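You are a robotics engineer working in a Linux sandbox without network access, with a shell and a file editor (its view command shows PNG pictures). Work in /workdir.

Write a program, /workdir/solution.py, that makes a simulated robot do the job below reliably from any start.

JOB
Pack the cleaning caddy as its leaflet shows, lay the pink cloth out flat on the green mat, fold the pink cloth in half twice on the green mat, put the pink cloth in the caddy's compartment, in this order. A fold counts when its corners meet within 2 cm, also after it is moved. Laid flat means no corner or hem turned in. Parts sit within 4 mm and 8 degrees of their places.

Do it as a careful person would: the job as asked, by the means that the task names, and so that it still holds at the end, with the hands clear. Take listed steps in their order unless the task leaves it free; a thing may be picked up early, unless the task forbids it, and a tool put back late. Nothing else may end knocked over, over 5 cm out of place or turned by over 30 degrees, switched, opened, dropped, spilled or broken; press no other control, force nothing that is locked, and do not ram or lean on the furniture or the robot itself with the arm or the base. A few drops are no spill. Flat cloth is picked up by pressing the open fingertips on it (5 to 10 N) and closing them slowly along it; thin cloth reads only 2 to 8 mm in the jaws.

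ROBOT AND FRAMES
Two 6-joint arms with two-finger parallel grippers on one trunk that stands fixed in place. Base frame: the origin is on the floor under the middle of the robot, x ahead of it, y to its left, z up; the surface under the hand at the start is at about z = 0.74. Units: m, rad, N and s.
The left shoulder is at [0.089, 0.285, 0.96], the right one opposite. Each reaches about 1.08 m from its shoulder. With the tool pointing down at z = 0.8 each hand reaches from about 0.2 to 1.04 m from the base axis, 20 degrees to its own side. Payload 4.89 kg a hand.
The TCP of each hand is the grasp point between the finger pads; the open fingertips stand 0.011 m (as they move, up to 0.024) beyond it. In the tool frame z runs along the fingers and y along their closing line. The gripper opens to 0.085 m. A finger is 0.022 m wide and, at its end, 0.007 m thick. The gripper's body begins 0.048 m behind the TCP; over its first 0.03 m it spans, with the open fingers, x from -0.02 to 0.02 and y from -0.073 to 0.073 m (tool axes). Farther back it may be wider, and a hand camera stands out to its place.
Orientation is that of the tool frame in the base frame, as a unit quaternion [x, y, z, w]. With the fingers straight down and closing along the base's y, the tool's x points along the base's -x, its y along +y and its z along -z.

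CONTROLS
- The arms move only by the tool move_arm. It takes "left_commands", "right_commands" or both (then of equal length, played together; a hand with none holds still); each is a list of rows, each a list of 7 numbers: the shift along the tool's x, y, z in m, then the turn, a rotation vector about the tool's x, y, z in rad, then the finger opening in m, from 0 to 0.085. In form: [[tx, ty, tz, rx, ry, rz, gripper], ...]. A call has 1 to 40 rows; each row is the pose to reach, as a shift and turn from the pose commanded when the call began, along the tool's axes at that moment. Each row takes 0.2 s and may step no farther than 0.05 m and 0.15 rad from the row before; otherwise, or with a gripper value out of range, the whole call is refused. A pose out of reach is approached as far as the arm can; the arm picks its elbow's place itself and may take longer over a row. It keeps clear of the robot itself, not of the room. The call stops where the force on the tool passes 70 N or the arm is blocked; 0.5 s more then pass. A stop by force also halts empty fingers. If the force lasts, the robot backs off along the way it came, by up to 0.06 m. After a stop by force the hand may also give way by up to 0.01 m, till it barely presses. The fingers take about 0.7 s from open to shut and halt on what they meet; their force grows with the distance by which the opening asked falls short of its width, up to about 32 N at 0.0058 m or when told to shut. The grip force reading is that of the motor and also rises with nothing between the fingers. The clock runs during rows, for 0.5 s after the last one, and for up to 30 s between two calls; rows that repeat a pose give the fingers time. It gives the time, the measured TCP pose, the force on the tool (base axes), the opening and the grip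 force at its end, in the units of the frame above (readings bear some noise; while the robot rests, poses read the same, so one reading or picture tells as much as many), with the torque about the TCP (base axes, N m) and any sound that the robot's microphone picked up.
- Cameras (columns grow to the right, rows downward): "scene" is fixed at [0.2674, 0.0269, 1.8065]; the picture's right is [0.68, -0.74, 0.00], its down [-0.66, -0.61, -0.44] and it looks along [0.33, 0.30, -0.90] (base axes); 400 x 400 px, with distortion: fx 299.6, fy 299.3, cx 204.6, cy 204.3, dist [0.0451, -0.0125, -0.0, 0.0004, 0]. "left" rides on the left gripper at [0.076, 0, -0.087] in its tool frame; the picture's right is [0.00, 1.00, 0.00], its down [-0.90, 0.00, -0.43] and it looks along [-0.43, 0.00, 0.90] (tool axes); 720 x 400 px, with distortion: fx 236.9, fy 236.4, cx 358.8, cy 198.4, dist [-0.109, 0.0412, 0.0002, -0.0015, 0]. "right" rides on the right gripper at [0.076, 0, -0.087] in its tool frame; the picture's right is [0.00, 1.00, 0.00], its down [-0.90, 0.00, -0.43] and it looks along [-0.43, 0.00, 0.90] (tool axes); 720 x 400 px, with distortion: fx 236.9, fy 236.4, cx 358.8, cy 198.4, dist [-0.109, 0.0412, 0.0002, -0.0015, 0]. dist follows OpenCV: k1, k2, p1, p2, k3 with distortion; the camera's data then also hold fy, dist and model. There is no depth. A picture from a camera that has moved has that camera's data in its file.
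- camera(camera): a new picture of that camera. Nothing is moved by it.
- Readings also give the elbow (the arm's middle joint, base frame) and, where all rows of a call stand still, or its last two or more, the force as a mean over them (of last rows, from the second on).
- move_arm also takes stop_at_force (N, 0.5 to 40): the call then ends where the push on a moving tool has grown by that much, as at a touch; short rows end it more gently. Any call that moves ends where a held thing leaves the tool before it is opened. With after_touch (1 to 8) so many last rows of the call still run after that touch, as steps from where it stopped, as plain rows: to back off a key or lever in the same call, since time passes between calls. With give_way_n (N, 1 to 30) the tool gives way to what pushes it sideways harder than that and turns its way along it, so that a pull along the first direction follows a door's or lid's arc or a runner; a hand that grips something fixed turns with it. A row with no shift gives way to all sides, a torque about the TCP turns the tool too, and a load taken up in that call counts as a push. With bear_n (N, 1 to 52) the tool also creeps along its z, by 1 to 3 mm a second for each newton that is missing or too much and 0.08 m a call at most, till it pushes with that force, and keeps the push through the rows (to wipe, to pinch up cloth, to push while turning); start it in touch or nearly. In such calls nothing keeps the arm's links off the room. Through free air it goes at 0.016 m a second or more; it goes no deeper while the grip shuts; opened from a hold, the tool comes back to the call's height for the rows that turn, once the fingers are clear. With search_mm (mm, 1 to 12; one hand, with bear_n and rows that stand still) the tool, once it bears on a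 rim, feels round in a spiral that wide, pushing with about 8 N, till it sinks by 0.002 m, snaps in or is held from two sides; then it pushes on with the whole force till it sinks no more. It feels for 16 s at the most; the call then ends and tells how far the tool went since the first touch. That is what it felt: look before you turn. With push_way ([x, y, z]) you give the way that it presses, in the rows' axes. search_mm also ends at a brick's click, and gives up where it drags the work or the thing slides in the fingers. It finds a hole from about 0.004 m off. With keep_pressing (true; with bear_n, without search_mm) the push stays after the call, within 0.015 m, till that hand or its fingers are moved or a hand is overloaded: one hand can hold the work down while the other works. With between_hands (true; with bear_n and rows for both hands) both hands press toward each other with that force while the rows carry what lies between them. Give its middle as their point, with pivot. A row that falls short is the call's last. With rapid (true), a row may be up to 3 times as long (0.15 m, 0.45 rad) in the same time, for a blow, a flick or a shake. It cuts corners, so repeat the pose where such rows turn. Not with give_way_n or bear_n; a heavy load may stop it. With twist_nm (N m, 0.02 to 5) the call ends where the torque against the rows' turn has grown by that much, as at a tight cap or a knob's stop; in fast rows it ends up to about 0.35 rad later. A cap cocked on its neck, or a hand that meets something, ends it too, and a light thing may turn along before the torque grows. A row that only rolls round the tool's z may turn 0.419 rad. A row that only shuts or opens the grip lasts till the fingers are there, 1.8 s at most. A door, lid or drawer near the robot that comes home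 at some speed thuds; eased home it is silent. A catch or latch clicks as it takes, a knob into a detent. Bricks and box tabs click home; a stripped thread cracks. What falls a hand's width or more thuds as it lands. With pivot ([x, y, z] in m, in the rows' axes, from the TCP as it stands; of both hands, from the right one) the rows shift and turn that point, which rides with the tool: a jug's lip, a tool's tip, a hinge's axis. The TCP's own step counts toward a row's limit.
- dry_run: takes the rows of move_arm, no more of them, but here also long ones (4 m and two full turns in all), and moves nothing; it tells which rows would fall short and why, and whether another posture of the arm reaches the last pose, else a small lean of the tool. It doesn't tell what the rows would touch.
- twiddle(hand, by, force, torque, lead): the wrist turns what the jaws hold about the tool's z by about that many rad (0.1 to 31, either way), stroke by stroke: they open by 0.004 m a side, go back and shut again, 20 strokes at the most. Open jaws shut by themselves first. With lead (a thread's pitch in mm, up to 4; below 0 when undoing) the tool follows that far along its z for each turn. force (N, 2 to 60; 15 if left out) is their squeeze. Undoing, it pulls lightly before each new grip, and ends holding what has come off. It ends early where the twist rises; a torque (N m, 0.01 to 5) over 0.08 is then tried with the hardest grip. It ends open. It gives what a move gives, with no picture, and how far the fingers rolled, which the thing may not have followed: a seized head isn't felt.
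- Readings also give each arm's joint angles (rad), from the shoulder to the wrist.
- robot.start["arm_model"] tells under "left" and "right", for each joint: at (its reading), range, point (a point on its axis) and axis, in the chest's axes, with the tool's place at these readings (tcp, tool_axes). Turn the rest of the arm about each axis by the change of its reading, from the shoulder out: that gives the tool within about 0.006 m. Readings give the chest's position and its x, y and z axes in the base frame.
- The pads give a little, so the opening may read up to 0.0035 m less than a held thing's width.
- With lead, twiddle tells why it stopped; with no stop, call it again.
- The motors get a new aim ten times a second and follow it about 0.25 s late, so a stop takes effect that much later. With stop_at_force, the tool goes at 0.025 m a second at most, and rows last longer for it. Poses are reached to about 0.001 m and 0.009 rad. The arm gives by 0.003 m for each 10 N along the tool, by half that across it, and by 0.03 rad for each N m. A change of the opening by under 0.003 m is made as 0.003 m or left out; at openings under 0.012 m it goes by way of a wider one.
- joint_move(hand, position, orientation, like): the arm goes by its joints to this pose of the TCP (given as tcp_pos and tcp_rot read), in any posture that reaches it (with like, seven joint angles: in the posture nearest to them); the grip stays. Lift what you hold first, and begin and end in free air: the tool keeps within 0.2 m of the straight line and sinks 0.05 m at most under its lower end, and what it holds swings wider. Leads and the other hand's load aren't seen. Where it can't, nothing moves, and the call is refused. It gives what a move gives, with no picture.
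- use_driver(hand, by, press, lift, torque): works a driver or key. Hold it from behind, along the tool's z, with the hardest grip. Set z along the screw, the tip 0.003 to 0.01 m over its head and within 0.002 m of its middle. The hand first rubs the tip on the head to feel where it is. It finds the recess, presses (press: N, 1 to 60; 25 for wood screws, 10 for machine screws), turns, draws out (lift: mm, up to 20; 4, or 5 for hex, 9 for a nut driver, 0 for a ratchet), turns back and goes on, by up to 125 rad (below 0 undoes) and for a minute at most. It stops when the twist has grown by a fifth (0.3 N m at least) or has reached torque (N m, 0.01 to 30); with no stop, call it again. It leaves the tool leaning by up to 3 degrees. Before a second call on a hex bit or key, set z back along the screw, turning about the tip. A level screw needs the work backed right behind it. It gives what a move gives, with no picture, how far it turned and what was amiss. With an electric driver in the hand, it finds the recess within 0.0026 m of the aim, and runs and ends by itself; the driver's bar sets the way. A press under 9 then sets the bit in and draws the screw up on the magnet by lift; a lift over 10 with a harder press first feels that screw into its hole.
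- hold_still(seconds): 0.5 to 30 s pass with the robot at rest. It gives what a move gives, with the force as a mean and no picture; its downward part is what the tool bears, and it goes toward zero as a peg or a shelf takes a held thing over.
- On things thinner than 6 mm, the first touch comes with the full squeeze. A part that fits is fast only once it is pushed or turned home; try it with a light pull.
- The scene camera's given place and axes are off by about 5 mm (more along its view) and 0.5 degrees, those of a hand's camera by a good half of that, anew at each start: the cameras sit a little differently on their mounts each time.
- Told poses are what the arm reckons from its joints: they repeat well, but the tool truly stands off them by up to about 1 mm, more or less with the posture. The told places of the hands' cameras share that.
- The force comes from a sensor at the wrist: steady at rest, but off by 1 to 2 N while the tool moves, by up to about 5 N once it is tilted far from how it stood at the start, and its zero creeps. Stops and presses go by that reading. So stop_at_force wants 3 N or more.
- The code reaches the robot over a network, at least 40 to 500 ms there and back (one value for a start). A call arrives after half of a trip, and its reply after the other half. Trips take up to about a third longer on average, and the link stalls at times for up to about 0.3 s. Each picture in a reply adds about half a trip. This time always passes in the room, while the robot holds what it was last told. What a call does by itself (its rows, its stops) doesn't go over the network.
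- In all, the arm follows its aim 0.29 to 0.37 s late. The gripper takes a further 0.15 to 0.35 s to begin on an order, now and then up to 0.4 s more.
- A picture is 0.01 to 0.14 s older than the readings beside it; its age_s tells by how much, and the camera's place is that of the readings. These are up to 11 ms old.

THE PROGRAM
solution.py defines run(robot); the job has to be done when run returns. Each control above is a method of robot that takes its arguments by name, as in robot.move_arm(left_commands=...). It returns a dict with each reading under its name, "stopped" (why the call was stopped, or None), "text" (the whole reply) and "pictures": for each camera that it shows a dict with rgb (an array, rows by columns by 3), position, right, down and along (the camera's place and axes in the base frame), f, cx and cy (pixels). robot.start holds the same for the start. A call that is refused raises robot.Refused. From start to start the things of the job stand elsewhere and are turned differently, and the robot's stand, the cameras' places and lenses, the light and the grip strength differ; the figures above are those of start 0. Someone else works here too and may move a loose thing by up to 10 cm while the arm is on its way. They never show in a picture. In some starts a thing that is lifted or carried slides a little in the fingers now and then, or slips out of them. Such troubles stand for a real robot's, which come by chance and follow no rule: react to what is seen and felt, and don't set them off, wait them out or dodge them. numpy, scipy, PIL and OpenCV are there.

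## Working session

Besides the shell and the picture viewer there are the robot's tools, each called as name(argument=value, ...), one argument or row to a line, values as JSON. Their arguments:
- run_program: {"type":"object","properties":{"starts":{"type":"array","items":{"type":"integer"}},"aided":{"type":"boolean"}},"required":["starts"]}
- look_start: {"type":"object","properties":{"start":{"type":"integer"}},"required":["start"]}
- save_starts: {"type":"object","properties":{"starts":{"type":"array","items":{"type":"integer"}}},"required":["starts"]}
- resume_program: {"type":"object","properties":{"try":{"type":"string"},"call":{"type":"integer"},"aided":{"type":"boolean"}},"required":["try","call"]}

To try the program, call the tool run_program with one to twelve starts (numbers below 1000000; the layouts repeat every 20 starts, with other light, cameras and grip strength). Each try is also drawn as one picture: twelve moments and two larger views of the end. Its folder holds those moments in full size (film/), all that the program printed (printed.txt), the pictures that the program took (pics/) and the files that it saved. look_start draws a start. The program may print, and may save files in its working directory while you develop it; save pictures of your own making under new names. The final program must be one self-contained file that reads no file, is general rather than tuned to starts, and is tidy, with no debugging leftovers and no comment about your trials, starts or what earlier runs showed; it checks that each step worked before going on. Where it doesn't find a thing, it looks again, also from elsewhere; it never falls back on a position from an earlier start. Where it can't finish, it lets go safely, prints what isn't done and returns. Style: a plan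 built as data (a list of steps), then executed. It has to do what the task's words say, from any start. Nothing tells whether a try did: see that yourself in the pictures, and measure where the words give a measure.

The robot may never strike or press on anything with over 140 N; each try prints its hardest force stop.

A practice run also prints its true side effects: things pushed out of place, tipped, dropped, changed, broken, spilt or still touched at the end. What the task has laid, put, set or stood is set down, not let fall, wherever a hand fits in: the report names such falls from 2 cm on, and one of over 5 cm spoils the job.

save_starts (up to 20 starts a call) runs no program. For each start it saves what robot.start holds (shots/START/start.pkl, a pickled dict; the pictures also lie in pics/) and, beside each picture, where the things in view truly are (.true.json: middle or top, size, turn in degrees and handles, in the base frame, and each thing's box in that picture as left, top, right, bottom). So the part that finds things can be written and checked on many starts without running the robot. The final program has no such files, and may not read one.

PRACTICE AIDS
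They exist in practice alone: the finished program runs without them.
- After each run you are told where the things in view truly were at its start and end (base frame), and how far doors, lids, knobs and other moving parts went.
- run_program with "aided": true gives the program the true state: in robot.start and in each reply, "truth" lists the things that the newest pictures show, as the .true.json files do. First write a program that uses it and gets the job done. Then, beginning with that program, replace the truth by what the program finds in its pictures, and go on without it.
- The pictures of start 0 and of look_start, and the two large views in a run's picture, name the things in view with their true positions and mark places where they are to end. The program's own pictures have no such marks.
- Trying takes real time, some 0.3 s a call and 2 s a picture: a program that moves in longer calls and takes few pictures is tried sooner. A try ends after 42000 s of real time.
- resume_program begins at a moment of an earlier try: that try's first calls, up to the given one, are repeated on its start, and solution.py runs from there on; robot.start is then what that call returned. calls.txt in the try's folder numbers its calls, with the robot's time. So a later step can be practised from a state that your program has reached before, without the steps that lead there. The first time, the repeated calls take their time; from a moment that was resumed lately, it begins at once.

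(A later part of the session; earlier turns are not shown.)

run_program(
  starts=[412,413,414,415,416,417,418,419,420,422,425,429],
  aided=true,
)

```text
start 412: the program ran to its end; ended at 495 s after 214 calls; force stops 0; side effects: none; picture: runs/039_start412/film.png
truly, at the start (base frame, m): alcohol bottle middle [0.464, 0.338, 0.789], turned -45.0 degrees; contact cleaner can middle [0.614, 0.293, 0.792], turned 23.0 degrees; swab tube middle [0.448, 0.543, 0.785], turned -53.0 degrees; flux pen middle [0.433, 0.489, 0.799], turned -90.0 degrees; grease pot middle [0.416, 0.421, 0.765], turned -124.0 degrees; solder tube middle [0.394, 0.667, 0.783], turned 67.0 degrees; pink cloth middle [0.577, 0.136, 0.763], its own corners [[0.558, 0.097, 0.741], [0.498, 0.178, 0.756], [0.532, 0.123, 0.792], [0.704, 0.09, 0.742]], 22% lying open; green mat top [0.698, 0.088, 0.74], turned 90.0 degrees; caddy's compartment top [0.61, 0.473, 0.745], turned 90.0 degrees; menu key middle [0.673, -0.115, 0.747], turned -90.0 degrees; cleaning caddy middle [0.61, 0.535, 0.755], turned -90.0 degrees; direction key middle [0.613, -0.165, 0.747], turned -90.0 degrees; direction contact pad middle [0.423, -0.15, 0.75], turned -90.0 degrees; menu key middle [0.673, -0.165, 0.747], turned -90.0 degrees; front shell middle [0.513, -0.215, 0.752], turned -90.0 degrees; button contact pad middle [0.423, -0.225, 0.75], turned -90.0 degrees
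truly, at the end (base frame, m): alcohol bottle middle [0.674, 0.667, 0.794], turned -46.0 degrees; contact cleaner can middle [0.675, 0.609, 0.797], turned 23.0 degrees; swab tube middle [0.609, 0.667, 0.79], turned 47.0 degrees; flux pen middle [0.609, 0.609, 0.804], turned -90.0 degrees; grease pot middle [0.543, 0.667, 0.77], turned -154.0 degrees; solder tube middle [0.543, 0.609, 0.788], turned 68.0 degrees; pink cloth middle [0.613, 0.483, 0.75], its own corners [[0.55, 0.421, 0.765], [0.54, 0.413, 0.747], [0.537, 0.414, 0.752], [0.545, 0.42, 0.767]], 25% lying open; green mat top [0.698, 0.088, 0.74], turned 90.0 degrees; caddy's compartment top [0.609, 0.475, 0.745], turned 90.0 degrees; button contact pad middle [0.423, -0.225, 0.75], turned -90.0 degrees; direction contact pad middle [0.423, -0.15, 0.75], turned -90.0 degrees; menu contact pad middle [0.423, -0.295, 0.75], turned -90.0 degrees; front shell middle [0.513, -0.215, 0.752], turned -90.0 degrees; pad circuit board middle [0.423, -0.43, 0.753], turned -90.0 degrees; back shell middle [0.513, -0.42, 0.748], turned -90.0 degrees; cleaning caddy middle [0.609, 0.537, 0.755], turned -90.0 degrees
Done.

start 413: the program crashed; ended at 694 s after 271 calls; force stops 0; side effects: none; picture: runs/039_start413/film.png
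truly, at the start (base frame, m): alcohol bottle middle [0.498, 0.172, 0.789], turned 67.0 degrees; contact cleaner can middle [0.449, 0.504, 0.792], turned -34.0 degrees; swab tube middle [0.456, 0.308, 0.785], turned 156.0 degrees; flux pen middle [0.483, 0.389, 0.799], turned -90.0 degrees; grease pot middle [0.516, 0.241, 0.765], turned -167.0 degrees; solder tube middle [0.499, 0.592, 0.783], turned -147.0 degrees; pink cloth middle [0.6, 0.055, 0.758], its own corners [[0.595, 0.001, 0.741], [0.531, 0.076, 0.758], [0.538, 0.02, 0.767], [0.747, 0.058, 0.743]], 24% lying open; green mat top [0.748, -0.012, 0.74], turned 90.0 degrees; caddy's compartment top [0.66, 0.373, 0.745], turned 90.0 degrees; cleaning caddy middle [0.66, 0.435, 0.755], turned -90.0 degrees; direction contact pad middle [0.473, -0.25, 0.75], turned -90.0 degrees; menu key middle [0.723, -0.215, 0.747], turned -90.0 degrees; direction key middle [0.663, -0.265, 0.747], turned -90.0 degrees; front shell middle [0.563, -0.315, 0.752], turned -90.0 degrees; menu key middle [0.723, -0.265, 0.747], turned -90.0 degrees; button contact pad middle [0.473, -0.325, 0.75], turned -90.0 degrees
truly, at the end (base frame, m): alcohol bottle middle [0.726, 0.564, 0.794], turned 64.0 degrees; contact cleaner can middle [0.725, 0.507, 0.797], turned -41.0 degrees; swab tube middle [0.66, 0.565, 0.79], turned 158.0 degrees; flux pen middle [0.66, 0.506, 0.804], turned -90.0 degrees; grease pot middle [0.594, 0.565, 0.77], turned -168.0 degrees; solder tube middle [0.593, 0.507, 0.788], turned -145.0 degrees; pink cloth middle [0.553, 0.041, 0.743], its own corners [[0.68, 0.196, 0.741], [0.406, 0.162, 0.743], [0.428, -0.117, 0.75], [0.63, -0.025, 0.741]], 89% lying open; green mat top [0.748, -0.012, 0.74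], turned 90.0 degrees; caddy's compartment top [0.66, 0.373, 0.745], turned 90.0 degrees; button contact pad middle [0.473, -0.325, 0.75], turned -90.0 degrees; direction contact pad middle [0.473, -0.25, 0.75], turned -90.0 degrees; menu contact pad middle [0.473, -0.395, 0.75], turned -90.0 degrees; front shell middle [0.563, -0.315, 0.752], turned -90.0 degrees; pad circuit board middle [0.473, -0.53, 0.753], turned -90.0 degrees; back shell middle [0.563, -0.52, 0.748], turned -90.0 degrees; direction key middle [0.663, -0.265, 0.747], turned -90.0 degrees
Could not pack the contact cleaner can: the contact cleaner can has slipped from the fingers.
Could not pack the solder tube: the solder tube has slipped from the fingers.
Traceback (most recent call last):
  File "solution.py", line 1832, in run
    left = execute(bench, PLAN)
  File "solution.py", line 1816, in execute
    step.routine(bench, *step.arguments)
    ~~~~~~~~~~~~^^^^^^^^^^^^^^^^^^^^^^^^
  File "solution.py", line 1656, in lay_flat
    log('   MOVE', routine.__name__ + ' OVER' * turned)
                                      ~~~~~~~~^~~~~~~~
TypeError: can't multiply sequence by non-int of type 'numpy.bool'

start 414: the program ran to its end; ended at 606 s after 259 calls; force stops 0; side effects: none; picture: runs/039_start414/film.png
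truly, at the start (base frame, m): alcohol bottle middle [0.412, 0.552, 0.789], turned 103.0 degrees; contact cleaner can middle [0.381, 0.339, 0.792], turned 46.0 degrees; swab tube middle [0.448, 0.398, 0.785], turned -54.0 degrees; flux pen middle [0.433, 0.489, 0.799], turned -90.0 degrees; grease pot middle [0.406, 0.65, 0.765], turned -48.0 degrees; solder tube middle [0.468, 0.685, 0.783], turned -115.0 degrees; pink cloth middle [0.66, 0.127, 0.759], its own corners [[0.642, 0.097, 0.741], [0.584, 0.138, 0.771], [0.593, 0.128, 0.77], [0.778, 0.08, 0.741]], 24% lying open; green mat top [0.698, 0.088, 0.74], turned 90.0 degrees; caddy's compartment top [0.61, 0.473, 0.745], turned 90.0 degrees; menu key middle [0.673, -0.115, 0.747], turned -90.0 degrees; direction key middle [0.613, -0.165, 0.747], turned -90.0 degrees; direction contact pad middle [0.423, -0.15, 0.75], turned -90.0 degrees; menu key middle [0.673, -0.165, 0.747], turned -90.0 degrees; front shell middle [0.513, -0.215, 0.752], turned -90.0 degrees; button contact pad middle [0.423, -0.225, 0.75], turned -90.0 degrees
truly, at the end (base frame, m): alcohol bottle middle [0.675, 0.667, 0.794], turned -167.0 degrees; contact cleaner can middle [0.676, 0.608, 0.797], turned 46.0 degrees; swab tube middle [0.61, 0.667, 0.79], turned 69.0 degrees; flux pen middle [0.609, 0.608, 0.804], turned -90.0 degrees; grease pot middle [0.543, 0.666, 0.77], turned -58.0 degrees; solder tube middle [0.545, 0.607, 0.788], turned -115.0 degrees; pink cloth middle [0.619, 0.481, 0.75], its own corners [[0.549, 0.41, 0.749], [0.551, 0.411, 0.747], [0.565, 0.412, 0.769], [0.549, 0.415, 0.75]], 25% lying open; green mat top [0.698, 0.088, 0.74], turned 90.0 degrees; caddy's compartment top [0.61, 0.474, 0.745], turned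 90.0 degrees; button contact pad middle [0.423, -0.225, 0.75], turned -90.0 degrees; direction contact pad middle [0.423, -0.15, 0.75], turned -90.0 degrees; menu contact pad middle [0.423, -0.295, 0.75], turned -90.0 degrees; front shell middle [0.513, -0.215, 0.752], turned -90.0 degrees; pad circuit board middle [0.423, -0.43, 0.753], turned -90.0 degrees; back shell middle [0.513, -0.42, 0.748], turned -90.0 degrees; cleaning caddy middle [0.61, 0.536, 0.755], turned -90.0 degrees
Could not pack the swab tube: the swab tube has slipped from the fingers.
Done.

start 415: the program ran to its end; ended at 481 s after 213 calls; force stops 0; side effects: none; picture: runs/039_start415/film.png
truly, at the start (base frame, m): alcohol bottle middle [0.533, 0.404, 0.789], turned -107.0 degrees; contact cleaner can middle [0.67, 0.143, 0.792], turned -36.0 degrees; swab tube middle [0.49, 0.501, 0.785], turned -173.0 degrees; flux pen middle [0.533, 0.339, 0.799], turned -90.0 degrees; grease pot middle [0.554, 0.236, 0.765], turned -174.0 degrees; solder tube middle [0.551, 0.066, 0.783], turned -163.0 degrees; pink cloth middle [0.74, -0.042, 0.758], its own corners [[0.708, -0.084, 0.741], [0.679, -0.009, 0.766], [0.704, -0.073, 0.785], [0.832, -0.131, 0.741]], 24% lying open; green mat top [0.798, -0.062, 0.74], turned 90.0 degrees; caddy's compartment top [0.71, 0.323, 0.745], turned 90.0 degrees; direction contact pad middle [0.523, -0.3, 0.75], turned -90.0 degrees; direction key middle [0.713, -0.315, 0.747], turned -90.0 degrees; cleaning caddy middle [0.71, 0.385, 0.755], turned -90.0 degrees; front shell middle [0.613, -0.365, 0.752], turned -90.0 degrees; menu key middle [0.773, -0.265, 0.747], turned -90.0 degrees; button contact pad middle [0.523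, -0.375, 0.75], turned -90.0 degrees; menu key middle [0.773, -0.315, 0.747], turned -90.0 degrees
truly, at the end (base frame, m): alcohol bottle middle [0.777, 0.516, 0.794], turned -157.0 degrees; contact cleaner can middle [0.778, 0.457, 0.797], turned -35.0 degrees; swab tube middle [0.71, 0.516, 0.79], turned -173.0 degrees; flux pen middle [0.711, 0.457, 0.804], turned -90.0 degrees; grease pot middle [0.646, 0.515, 0.77], turned -174.0 degrees; solder tube middle [0.645, 0.457, 0.788], turned -162.0 degrees; pink cloth middle [0.716, 0.332, 0.75], its own corners [[0.638, 0.265, 0.752], [0.64, 0.265, 0.748], [0.655, 0.266, 0.752], [0.65, 0.276, 0.76]], 25% lying open; green mat top [0.798, -0.062, 0.74], turned 90.0 degrees; caddy's compartment top [0.711, 0.323, 0.745], turned 90.0 degrees; button contact pad middle [0.523, -0.375, 0.75], turned -90.0 degrees; direction contact pad middle [0.523, -0.3, 0.75], turned -90.0 degrees; menu contact pad middle [0.523, -0.445, 0.75], turned -90.0 degrees; front shell middle [0.613, -0.365, 0.752], turned -90.0 degrees; pad circuit board middle [0.523, -0.58, 0.753], turned -90.0 degrees; back shell middle [0.613, -0.57, 0.748], turned -90.0 degrees; cleaning caddy middle [0.711, 0.385, 0.755], turned -90.0 degrees
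Done.

start 416: the program ran to its end; ended at 539 s after 249 calls; force stops 0; side effects: none; picture: runs/039_start416/film.png
truly, at the start (base frame, m): alcohol bottle middle [0.589, 0.635, 0.789], turned -89.0 degrees; contact cleaner can middle [0.599, 0.328, 0.792], turned -8.0 degrees; swab tube middle [0.548, 0.551, 0.785], turned -55.0 degrees; flux pen middle [0.583, 0.439, 0.799], turned -90.0 degrees; grease pot middle [0.568, 0.231, 0.765], turned -76.0 degrees; solder tube middle [0.605, 0.528, 0.783], turned -90.0 degrees; pink cloth middle [0.804, 0.134, 0.758], its own corners [[0.777, 0.094, 0.741], [0.73, 0.143, 0.758], [0.716, 0.134, 0.759], [0.937, 0.07, 0.748]], 24% lying open; green mat top [0.848, 0.038, 0.74], turned 90.0 degrees; caddy's compartment top [0.76, 0.423, 0.745], turned 90.0 degrees; direction contact pad middle [0.573, -0.2, 0.75], turned -90.0 degrees; button contact pad middle [0.573, -0.275, 0.75], turned -90.0 degrees; front shell middle [0.663, -0.265, 0.752], turned -90.0 degrees; direction key middle [0.763, -0.215, 0.747], turned -90.0 degrees; menu key middle [0.823, -0.165, 0.747], turned -90.0 degrees; menu contact pad middle [0.573, -0.345, 0.75], turned -90.0 degrees; cleaning caddy middle [0.76, 0.485, 0.755], turned -90.0 degrees
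truly, at the end (base frame, m): alcohol bottle middle [0.825, 0.615, 0.794], turned -79.0 degrees; contact cleaner can middle [0.825, 0.557, 0.797], turned -8.0 degrees; swab tube middle [0.76, 0.614, 0.79], turned -55.0 degrees; flux pen middle [0.759, 0.557, 0.804], turned -90.0 degrees; grease pot middle [0.694, 0.616, 0.77], turned -76.0 degrees; solder tube middle [0.693, 0.557, 0.788], turned -90.0 degrees; pink cloth middle [0.766, 0.428, 0.755], its own corners [[0.694, 0.361, 0.749], [0.69, 0.366, 0.748], [0.697, 0.365, 0.753], [0.699, 0.362, 0.746]], 24% lying open; green mat top [0.848, 0.038, 0.74], turned 90.0 degrees; caddy's compartment top [0.76, 0.423, 0.745], turned 90.0 degrees; button contact pad middle [0.573, -0.275, 0.75], turned -90.0 degrees; direction contact pad middle [0.573, -0.2, 0.75], turned -90.0 degrees; menu contact pad middle [0.573, -0.345, 0.75], turned -90.0 degrees; front shell middle [0.663, -0.265, 0.752], turned -90.0 degrees; pad circuit board middle [0.573, -0.48, 0.753], turned -90.0 degrees; back shell middle [0.663, -0.47, 0.748], turned -90.0 degrees
Could not lay the cloth out flat: a hand has fallen short of its place.
Done.

start 417: the program ran to its end; ended at 528 s after 240 calls; force stops 3, the hardest at 218 N; side effects: pressed on end bench with the arm or base; pressed on caddy rings with the arm or base; picture: runs/039_start417/film.png
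truly, at the start (base frame, m): alcohol bottle middle [0.514, 0.523, 0.789], turned 158.0 degrees; contact cleaner can middle [0.659, 0.212, 0.792], turned -179.0 degrees; swab tube middle [0.486, 0.6, 0.785], turned -145.0 degrees; flux pen middle [0.483, 0.389, 0.799], turned -90.0 degrees; grease pot middle [0.492, 0.449, 0.765], turned -7.0 degrees; solder tube middle [0.451, 0.533, 0.783], turned 69.0 degrees; pink cloth middle [0.628, 0.013, 0.761], its own corners [[0.616, -0.022, 0.741], [0.543, 0.026, 0.757], [0.552, 0.04, 0.769], [0.78, 0.011, 0.741]], 25% lying open; green mat top [0.748, -0.012, 0.74], turned 90.0 degrees; caddy's compartment top [0.66, 0.373, 0.745], turned 90.0 degrees; cleaning caddy middle [0.66, 0.435, 0.755], turned -90.0 degrees; leaflet middle [0.896, 0.355, 0.873], turned -94.0 degrees; direction contact pad middle [0.473, -0.25, 0.75], turned -90.0 degrees; menu key middle [0.723, -0.215, 0.747], turned -90.0 degrees; direction key middle [0.663, -0.265, 0.747], turned -90.0 degrees
truly, at the end (base frame, m): alcohol bottle middle [0.685, 0.558, 0.794], turned 154.0 degrees; contact cleaner can middle [0.691, 0.499, 0.797], turned 166.0 degrees; swab tube middle [0.62, 0.55, 0.79], turned -158.0 degrees; flux pen middle [0.626, 0.492, 0.804], turned -84.0 degrees; grease pot middle [0.552, 0.535, 0.781], turned -173.0 degrees; solder tube middle [0.451, 0.533, 0.783], turned 69.0 degrees; pink cloth middle [0.628, 0.013, 0.761], its own corners [[0.616, -0.022, 0.741], [0.543, 0.026, 0.757], [0.552, 0.04, 0.769], [0.78, 0.011, 0.741]], 25% lying open; green mat top [0.748, -0.012, 0.74], turned 90.0 degrees; caddy's compartment top [0.641, 0.359, 0.745], turned 97.0 degrees; cleaning caddy middle [0.634, 0.421, 0.755],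 turned -83.0 degrees; button contact pad middle [0.473, -0.325, 0.75], turned -90.0 degrees; direction contact pad middle [0.473, -0.25, 0.75], turned -90.0 degrees; menu contact pad middle [0.473, -0.395, 0.75], turned -90.0 degrees; front shell middle [0.563, -0.315, 0.752], turned -90.0 degrees; pad circuit board middle [0.473, -0.53, 0.753], turned -90.0 degrees; direction key middle [0.663, -0.265, 0.747], turned -90.0 degrees
Could not pack the contact cleaner can: stopped in row 7 (left hand): the held thing left the tool; the commanded pose is now the measured one.
Could not pack the contact cleaner can: stopped in row 23 (left hand): the held thing left the tool; the commanded pose is now the measured one.
Could not pack the grease pot: the grease pot has slipped from the fingers.
Could not pack the grease pot: a hand has fallen short of its place.
Could not pack the solder tube: no clear way for the left hand.
Could not pack the solder tube: the caddy is not to be seen.
Could not find room for the cloth: a hand has fallen short of its place.
Could not find room for the cloth: stopped in row 1 (left hand): the force on the tool passed its limit at 218 N (the readings are from after the stop); the commanded pose is now the measured one.
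Not done: find room for the cloth; lay the cloth out flat; fold the cloth in half; fold the cloth in half again; put the cloth in the compartment.

start 418: the program ran to its end; ended at 661 s after 277 calls; force stops 0; side effects: none; picture: runs/039_start418/film.png
truly, at the start (base frame, m): alcohol bottle middle [0.407, 0.268, 0.789], turned -39.0 degrees; contact cleaner can middle [0.435, 0.159, 0.792], turned 141.0 degrees; swab tube middle [0.451, 0.531, 0.785], turned -117.0 degrees; flux pen middle [0.433, 0.439, 0.799], turned -90.0 degrees; grease pot middle [0.437, 0.378, 0.765], turned 177.0 degrees; solder tube middle [0.381, 0.502, 0.783], turned -14.0 degrees; pink cloth middle [0.612, 0.047, 0.757], its own corners [[0.595, 0.021, 0.741], [0.534, 0.067, 0.762], [0.523, 0.062, 0.765], [0.763, 0.0, 0.751]], 26% lying open; green mat top [0.698, 0.038, 0.74], turned 90.0 degrees; caddy's compartment top [0.61, 0.423, 0.745], turned 90.0 degrees; cleaning caddy middle [0.61, 0.485, 0.755], turned -90.0 degrees; direction contact pad middle [0.423, -0.2, 0.75], turned -90.0 degrees; direction key middle [0.613, -0.215, 0.747], turned -90.0 degrees; leaflet middle [0.892, 0.339, 0.873], turned -93.0 degrees; front shell middle [0.513, -0.265, 0.752], turned -90.0 degrees; button contact pad middle [0.423, -0.275, 0.75], turned -90.0 degrees; menu key middle [0.673, -0.215, 0.747], turned -90.0 degrees
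truly, at the end (base frame, m): alcohol bottle middle [0.68, 0.614, 0.794], turned 101.0 degrees; contact cleaner can middle [0.679, 0.555, 0.797], turned 140.0 degrees; swab tube middle [0.613, 0.615, 0.79], turned -118.0 degrees; flux pen middle [0.613, 0.555, 0.804], turned -90.0 degrees; grease pot middle [0.548, 0.615, 0.77], turned 176.0 degrees; solder tube middle [0.547, 0.556, 0.788], turned -44.0 degrees; pink cloth middle [0.62, 0.427, 0.751], its own corners [[0.546, 0.356, 0.746], [0.567, 0.359, 0.752], [0.546, 0.36, 0.753], [0.545, 0.355, 0.748]], 25% lying open; green mat top [0.698, 0.038, 0.74], turned 90.0 degrees; caddy's compartment top [0.612, 0.422, 0.745], turned 90.0 degrees; button contact pad middle [0.423, -0.275, 0.75], turned -90.0 degrees; direction contact pad middle [0.423, -0.2, 0.75], turned -90.0 degrees; menu contact pad middle [0.423, -0.345, 0.75], turned -90.0 degrees; front shell middle [0.513, -0.265, 0.752], turned -90.0 degrees; pad circuit board middle [0.423, -0.48, 0.753], turned -90.0 degrees; back shell middle [0.513, -0.47, 0.748], turned -90.0 degrees; cleaning caddy middle [0.612, 0.484, 0.755], turned -90.0 degrees
Could not pack the alcohol bottle: the alcohol bottle has slipped from the fingers.
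Done.

start 419: the program ran to its end; ended at 583 s after 255 calls; force stops 0; side effects: none; picture: runs/039_start419/film.png
truly, at the start (base frame, m): alcohol bottle middle [0.504, 0.42, 0.789], turned -70.0 degrees; contact cleaner can middle [0.488, 0.181, 0.792], turned -43.0 degrees; swab tube middle [0.46, 0.535, 0.785], turned 162.0 degrees; flux pen middle [0.483, 0.339, 0.799], turned -90.0 degrees; grease pot middle [0.463, 0.277, 0.765], turned -107.0 degrees; solder tube middle [0.44, 0.449, 0.783], turned -91.0 degrees; pink cloth middle [0.655, -0.044, 0.758], its own corners [[0.617, -0.074, 0.741], [0.6, 0.005, 0.75], [0.568, -0.04, 0.752], [0.794, -0.105, 0.753]], 25% lying open; green mat top [0.748, -0.062, 0.74], turned 90.0 degrees; caddy's compartment top [0.66, 0.323, 0.745], turned 90.0 degrees; cleaning caddy middle [0.66, 0.385, 0.755], turned -90.0 degrees; direction contact pad middle [0.473, -0.3, 0.75], turned -90.0 degrees; menu key middle [0.723, -0.265, 0.747], turned -90.0 degrees; direction key middle [0.663, -0.315, 0.747], turned -90.0 degrees; front shell middle [0.563, -0.365, 0.752], turned -90.0 degrees; menu key middle [0.723, -0.315, 0.747], turned -90.0 degrees; button contact pad middle [0.473, -0.375, 0.75], turned -90.0 degrees
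truly, at the end (base frame, m): alcohol bottle middle [0.725, 0.514, 0.794], turned -150.0 degrees; contact cleaner can middle [0.726, 0.456, 0.797], turned -43.0 degrees; swab tube middle [0.66, 0.515, 0.79], turned 156.0 degrees; flux pen middle [0.66, 0.457, 0.804], turned -90.0 degrees; grease pot middle [0.594, 0.514, 0.77], turned -112.0 degrees; solder tube middle [0.594, 0.456, 0.788], turned -91.0 degrees; pink cloth middle [0.666, 0.328, 0.75], its own corners [[0.607, 0.26, 0.76], [0.598, 0.253, 0.746], [0.595, 0.253, 0.749], [0.599, 0.259, 0.764]], 26% lying open; green mat top [0.748, -0.062, 0.74], turned 90.0 degrees; caddy's compartment top [0.66, 0.322, 0.745], turned 90.0 degrees; button contact pad middle [0.473, -0.375, 0.75], turned -90.0 degrees; direction contact pad middle [0.473, -0.3, 0.75], turned -90.0 degrees; menu contact pad middle [0.473, -0.445, 0.75], turned -90.0 degrees; front shell middle [0.563, -0.365, 0.752], turned -90.0 degrees; pad circuit board middle [0.473, -0.58, 0.753], turned -90.0 degrees; back shell middle [0.563, -0.57, 0.748], turned -90.0 degrees; cleaning caddy middle [0.66, 0.384, 0.755], turned -90.0 degrees
Could not pack the flux pen: the flux pen has slipped from the fingers.
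Done.

start 420: the program ran to its end; ended at 981 s after 372 calls; force stops 0; side effects: caddy wiper on the floor; picture: runs/039_start420/film.png
truly, at the start (base frame, m): alcohol bottle middle [0.468, 0.598, 0.789], turned -179.0 degrees; contact cleaner can middle [0.588, 0.187, 0.792], turned 20.0 degrees; swab tube middle [0.496, 0.525, 0.785], turned 4.0 degrees; flux pen middle [0.533, 0.389, 0.799], turned -90.0 degrees; grease pot middle [0.545, 0.267, 0.765], turned 113.0 degrees; solder tube middle [0.561, 0.494, 0.783], turned -114.0 degrees; pink cloth middle [0.78, 0.014, 0.76], its own corners [[0.758, -0.008, 0.741], [0.719, 0.051, 0.759], [0.707, 0.01, 0.761], [0.876, -0.089, 0.741]], 24% lying open; green mat top [0.798, -0.012, 0.74], turned 90.0 degrees; caddy's compartment top [0.71, 0.373, 0.745], turned 90.0 degrees; cleaning caddy middle [0.71, 0.435, 0.755], turned -90.0 degrees; direction contact pad middle [0.523, -0.25, 0.75], turned -90.0 degrees; menu key middle [0.773, -0.215, 0.747], turned -90.0 degrees; direction key middle [0.713, -0.265, 0.747], turned -90.0 degrees; front shell middle [0.613, -0.315, 0.752], turned -90.0 degrees; button contact pad middle [0.523, -0.325, 0.75], turned -90.0 degrees; menu key middle [0.773, -0.265, 0.747], turned -90.0 degrees
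truly, at the end (base frame, m): alcohol bottle middle [0.709, 0.578, 0.794], turned -169.0 degrees; contact cleaner can middle [0.719, 0.521, 0.797], turned 31.0 degrees; swab tube middle [0.644, 0.567, 0.79], turned 15.0 degrees; flux pen middle [0.654, 0.51, 0.804], turned -79.0 degrees; grease pot middle [0.571, 0.556, 0.781], turned -139.0 degrees; solder tube middle [0.589, 0.497, 0.788], turned -123.0 degrees; pink cloth middle [0.393, -0.221, 0.009], its own corners [[0.234, -0.33, 0.002], [0.447, -0.264, 0.008], [0.558, -0.118, 0.011], [0.422, -0.281, 0.001]], 36% lying open; green mat top [0.798, -0.012, 0.74], turned 90.0 degrees; caddy's compartment top [0.679, 0.378, 0.745], turned 100.0 degrees; button contact pad middle [0.523, -0.325, 0.75], turned -90.0 degrees; direction contact pad middle [0.523, -0.25, 0.75], turned -90.0 degrees; menu contact pad middle [0.523, -0.395, 0.75], turned -90.0 degrees; front shell middle [0.613, -0.315, 0.752], turned -90.0 degrees; cleaning caddy middle [0.668, 0.439, 0.755], turned -80.0 degrees; pad circuit board middle [0.523, -0.53, 0.753], turned -90.0 degrees; back shell middle [0.613, -0.52, 0.748], turned -90.0 degrees
Could not pack the grease pot: the grease pot has slipped from the fingers.
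Could not pack the grease pot: the grease pot cannot be gripped for its well.
Could not lay the cloth out flat: the cloth is not to be seen whole.
Not done: lay the cloth out flat; fold the cloth in half; fold the cloth in half again; put the cloth in the compartment.

start 422: the program ran to its end; ended at 687 s after 322 calls; force stops 0; side effects: none; picture: runs/039_start422/film.png
truly, at the start (base frame, m): alcohol bottle middle [0.548, 0.44, 0.789], turned -34.0 degrees; contact cleaner can middle [0.542, 0.143, 0.792], turned -163.0 degrees; swab tube middle [0.501, 0.555, 0.785], turned -142.0 degrees; flux pen middle [0.533, 0.389, 0.799], turned -90.0 degrees; grease pot middle [0.53, 0.285, 0.765], turned -97.0 degrees; solder tube middle [0.477, 0.499, 0.783], turned 143.0 degrees; pink cloth middle [0.769, 0.061, 0.759], its own corners [[0.75, 0.043, 0.741], [0.699, 0.087, 0.757], [0.684, 0.059, 0.756], [0.891, -0.023, 0.742]], 24% lying open; green mat top [0.798, -0.012, 0.74], turned 90.0 degrees; caddy's compartment top [0.71, 0.373, 0.745], turned 90.0 degrees; menu key middle [0.773, -0.215, 0.747], turned -90.0 degrees; direction key middle [0.713, -0.265, 0.747], turned -90.0 degrees; direction contact pad middle [0.523, -0.25, 0.75], turned -90.0 degrees; menu key middle [0.773, -0.265, 0.747], turned -90.0 degrees; front shell middle [0.613, -0.315, 0.752], turned -90.0 degrees; button contact pad middle [0.523, -0.325, 0.75], turned -90.0 degrees; cleaning caddy middle [0.71, 0.435, 0.755], turned -90.0 degrees
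truly, at the end (base frame, m): alcohol bottle middle [0.776, 0.563, 0.794], turned -95.0 degrees; contact cleaner can middle [0.776, 0.506, 0.797], turned -160.0 degrees; swab tube middle [0.71, 0.564, 0.79], turned -142.0 degrees; flux pen middle [0.711, 0.506, 0.804], turned -90.0 degrees; grease pot middle [0.644, 0.565, 0.77], turned -98.0 degrees; solder tube middle [0.644, 0.507, 0.788], turned 142.0 degrees; pink cloth middle [0.718, 0.376, 0.753], its own corners [[0.648, 0.314, 0.752], [0.644, 0.314, 0.749], [0.646, 0.308, 0.749], [0.652, 0.307, 0.746]], 24% lying open; green mat top [0.798, -0.012, 0.74], turned 90.0 degrees; caddy's compartment top [0.71, 0.372, 0.745], turned 90.0 degrees; button contact pad middle [0.523, -0.325, 0.75], turned -90.0 degrees; direction contact pad middle [0.523, -0.25, 0.75], turned -90.0 degrees; menu contact pad middle [0.523, -0.395, 0.75], turned -90.0 degrees; front shell middle [0.613, -0.315, 0.752], turned -90.0 degrees; pad circuit board middle [0.523, -0.53, 0.753], turned -90.0 degrees; back shell middle [0.613, -0.52, 0.748], turned -90.0 degrees; cleaning caddy middle [0.71, 0.434, 0.755], turned -90.0 degrees
Could not pack the contact cleaner can: the contact cleaner can has slipped from the fingers.
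Done.

start 425: the program ran to its end; ended at 667 s after 272 calls; force stops 0; side effects: none; picture: runs/039_start425/film.png
truly, at the start (base frame, m): alcohol bottle middle [0.596, 0.582, 0.789], turned -135.0 degrees; contact cleaner can middle [0.659, 0.295, 0.792], turned 60.0 degrees; swab tube middle [0.631, 0.692, 0.785], turned -57.0 degrees; flux pen middle [0.633, 0.489, 0.799], turned -90.0 degrees; grease pot middle [0.62, 0.424, 0.765], turned 30.0 degrees; solder tube middle [0.588, 0.354, 0.783], turned 53.0 degrees; pink cloth middle [0.833, 0.084, 0.76], its own corners [[0.816, 0.044, 0.741], [0.757, 0.123, 0.751], [0.798, 0.139, 0.789], [0.967, 0.054, 0.741]], 23% lying open; green mat top [0.898, 0.088, 0.74], turned 90.0 degrees; caddy's compartment top [0.81, 0.473, 0.745], turned 90.0 degrees; direction contact pad middle [0.623, -0.15, 0.75], turned -90.0 degrees; button contact pad middle [0.623, -0.225, 0.75], turned -90.0 degrees; front shell middle [0.713, -0.215, 0.752], turned -90.0 degrees; menu contact pad middle [0.623, -0.295, 0.75], turned -90.0 degrees; cleaning caddy middle [0.81, 0.535, 0.755], turned -90.0 degrees; direction key middle [0.813, -0.165, 0.747], turned -90.0 degrees
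truly, at the end (base frame, m): alcohol bottle middle [0.875, 0.666, 0.794], turned -135.0 degrees; contact cleaner can middle [0.875, 0.606, 0.797], turned 60.0 degrees; swab tube middle [0.809, 0.665, 0.79], turned -67.0 degrees; flux pen middle [0.809, 0.606, 0.804], turned -90.0 degrees; grease pot middle [0.743, 0.664, 0.77], turned 30.0 degrees; solder tube middle [0.743, 0.607, 0.788], turned 53.0 degrees; pink cloth middle [0.78, 0.11, 0.743], its own corners [[0.91, 0.257, 0.741], [0.932, -0.011, 0.759], [0.653, -0.042, 0.758], [0.635, 0.235, 0.757]], 92% lying open; green mat top [0.898, 0.088, 0.74], turned 90.0 degrees; caddy's compartment top [0.809, 0.473, 0.745], turned 90.0 degrees; button contact pad middle [0.623, -0.225, 0.75], turned -90.0 degrees; direction contact pad middle [0.623, -0.15, 0.75], turned -90.0 degrees; menu contact pad middle [0.623, -0.295, 0.75], turned -90.0 degrees; front shell middle [0.713, -0.215, 0.752], turned -90.0 degrees; pad circuit board middle [0.623, -0.43, 0.753], turned -90.0 degrees
Could not lay the cloth out flat: the cloth does not come to lie flat.
Could not lay the cloth out flat: a hand has fallen short of its place.
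Not done: lay the cloth out flat; fold the cloth in half; fold the cloth in half again; put the cloth in the compartment.

start 429: the program ran to its end; ended at 969 s after 403 calls; force stops 0; side effects: none; picture: runs/039_start429/film.png
truly, at the start (base frame, m): alcohol bottle middle [0.485, 0.375, 0.789], turned -51.0 degrees; contact cleaner can middle [0.429, 0.465, 0.792], turned 169.0 degrees; swab tube middle [0.512, 0.679, 0.785], turned -27.0 degrees; flux pen middle [0.483, 0.489, 0.799], turned -90.0 degrees; grease pot middle [0.491, 0.178, 0.765], turned 18.0 degrees; solder tube middle [0.594, 0.23, 0.783], turned 138.0 degrees; pink cloth middle [0.726, 0.088, 0.758], its own corners [[0.699, 0.07, 0.741], [0.664, 0.127, 0.769], [0.653, 0.106, 0.769], [0.847, 0.001, 0.743]], 25% lying open; green mat top [0.748, 0.088, 0.74], turned 90.0 degrees; caddy's compartment top [0.66, 0.473, 0.745], turned 90.0 degrees; cleaning caddy middle [0.66, 0.535, 0.755], turned -90.0 degrees; direction contact pad middle [0.473, -0.15, 0.75], turned -90.0 degrees; direction key middle [0.663, -0.165, 0.747], turned -90.0 degrees; menu key middle [0.723, -0.115, 0.747], turned -90.0 degrees; front shell middle [0.563, -0.215, 0.752], turned -90.0 degrees; menu key middle [0.723, -0.165, 0.747], turned -90.0 degrees; button contact pad middle [0.473, -0.225, 0.75], turned -90.0 degrees
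truly, at the end (base frame, m): alcohol bottle middle [0.727, 0.664, 0.794], turned -51.0 degrees; contact cleaner can middle [0.727, 0.606, 0.797], turned 169.0 degrees; swab tube middle [0.662, 0.665, 0.79], turned -29.0 degrees; flux pen middle [0.661, 0.606, 0.804], turned -90.0 degrees; grease pot middle [0.596, 0.664, 0.77], turned 18.0 degrees; solder tube middle [0.595, 0.608, 0.788], turned 138.0 degrees; pink cloth middle [0.645, 0.138, 0.742], its own corners [[0.517, -0.015, 0.741], [0.705, 0.011, 0.743], [0.689, 0.283, 0.743], [0.523, 0.269, 0.741]], 81% lying open; green mat top [0.748, 0.088, 0.74], turned 90.0 degrees; caddy's compartment top [0.661, 0.473, 0.745], turned 90.0 degrees; button contact pad middle [0.473, -0.225, 0.75], turned -90.0 degrees; direction contact pad middle [0.473, -0.15, 0.75], turned -90.0 degrees; menu contact pad middle [0.473, -0.295, 0.75], turned -90.0 degrees; front shell middle [0.563, -0.215, 0.752], turned -90.0 degrees; pad circuit board middle [0.473, -0.43, 0.753], turned -90.0 degrees; back shell middle [0.563, -0.42, 0.748], turned -90.0 degrees; cleaning caddy middle [0.661, 0.535, 0.755], turned -90.0 degrees
Could not pack the swab tube: the swab tube has slipped from the fingers.
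Could not lay the cloth out flat: a hand has fallen short of its place.
Could not lay the cloth out flat: the cloth does not come to lie flat.
Not done: lay the cloth out flat; fold the cloth in half; fold the cloth in half again; put the cloth in the compartment.
```

```bash
cd /workdir; ls; ls dev; wc -l dev/*.py; ls -d runs/* 2>/dev/null | tail -20; cat dev/brief.sh
```

```text
__pycache__
dev
my
pics
runs
shots
solution.py
start0
a_core.py
b_room.py
base.py
brief.sh
c_sight.py
camlib.py
d_items.py
e1.py
e2.py
e3.py
e4.py
e5.py
e_common.py
ed.py
f_bench.py
films.py
g_pack.py
h_outline.py
i_cloth.py
i_cloth_v1.py
i_cloth_v2.py
j_fold.py
k_plan.py
mk.sh
mont.py
notes.py
off.py
r1.py
r10.py
r2.py
r2b.py
r4.py
r5.py
r6.py
r7.py
r8.py
r9.py
short.sh
snaps.py
t1.py
t10.py
t11.py
t12.py
t13.py
t14.py
t15.py
t16.py
t17.py
t18.py
t19.py
t2.py
t20.py
t21.py
t22.py
t23.py
t24.py
t25.py
t26.py
t27.py
t28.py
t29.py
t3.py
t30.py
t31.py
t32.py
t4.py
t5.py
t6.py
t7.py
t8.py
t9.py
truth.py
v3
v4
v5
v6
v7
w.sh
z_debug.py
zoom.py
   295 dev/a_core.py
    99 dev/b_room.py
    62 dev/base.py
   134 dev/c_sight.py
    22 dev/camlib.py
   162 dev/d_items.py
    24 dev/e1.py
    90 dev/e2.py
    25 dev/e3.py
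    21 dev/e4.py
    95 dev/e5.py
    72 dev/e_common.py
     4 dev/ed.py
   129 dev/f_bench.py
     7 dev/films.py
   246 dev/g_pack.py
    87 dev/h_outline.py
   513 dev/i_cloth.py
   292 dev/i_cloth_v1.py
   321 dev/i_cloth_v2.py
   113 dev/j_fold.py
    57 dev/k_plan.py
    14 dev/mont.py
     9 dev/notes.py
     8 dev/off.py
    12 dev/r1.py
    12 dev/r10.py
    15 dev/r2.py
     9 dev/r2b.py
    10 dev/r4.py
     7 dev/r5.py
    23 dev/r6.py
     8 dev/r7.py
    19 dev/r8.py
     7 dev/r9.py
     9 dev/snaps.py
    11 dev/t1.py
    40 dev/t10.py
    28 dev/t11.py
    22 dev/t12.py
    13 dev/t13.py
    12 dev/t14.py
    29 dev/t15.py
    20 dev/t16.py
    15 dev/t17.py
    38 dev/t18.py
    14 dev/t19.py
    15 dev/t2.py
    22 dev/t20.py
    18 dev/t21.py
    17 dev/t22.py
    24 dev/t23.py
    18 dev/t24.py
    21 dev/t25.py
    13 dev/t26.py
    31 dev/t27.py
    11 dev/t28.py
    10 dev/t29.py
    17 dev/t3.py
    46 dev/t30.py
    17 dev/t31.py
    12 dev/t32.py
    17 dev/t4.py
    25 dev/t5.py
    12 dev/t6.py
    17 dev/t7.py
    38 dev/t8.py
    29 dev/t9.py
     7 dev/truth.py
   113 dev/z_debug.py
    18 dev/zoom.py
  3842 total
runs/032_start310
runs/032_start311
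runs/033_start19
runs/034_start19
runs/035_start301
runs/036_start301
runs/037_start301
runs/038_start301
runs/039_start412
runs/039_start413
runs/039_start414
runs/039_start415
runs/039_start416
runs/039_start417
runs/039_start418
runs/039_start419
runs/039_start420
runs/039_start422
runs/039_start425
runs/039_start429
#!/bin/bash
for d in "$@"; do echo "=== $d"; sed -n '/== lay the cloth/,$p' $d/log.txt | grep -E 'MOVE|PINCH|span|TROUBLE|flat\?|^== ' | sed -E 's/ +flat\? sides.*stray 0.(...) area (....).*/\n s\1 a\2/; s/ +MOVE (.{4}).*/ \1/; s/ +PINCH (.)[a-z]* try (.) open 0.0(..) w 0.0(...) corner (.) ([0-9]+)mm/ \1:w\4c\5@\6/; s/TROUBLE the cloth has slipped from the fingers/SLIP/; s/ +span 0.(...) way / sp\1 /' | tr '\n' '~' | sed 's/~~/ |/g; s/~/ /g; s/w0/w/g' | tr -s ' '; echo; done
```

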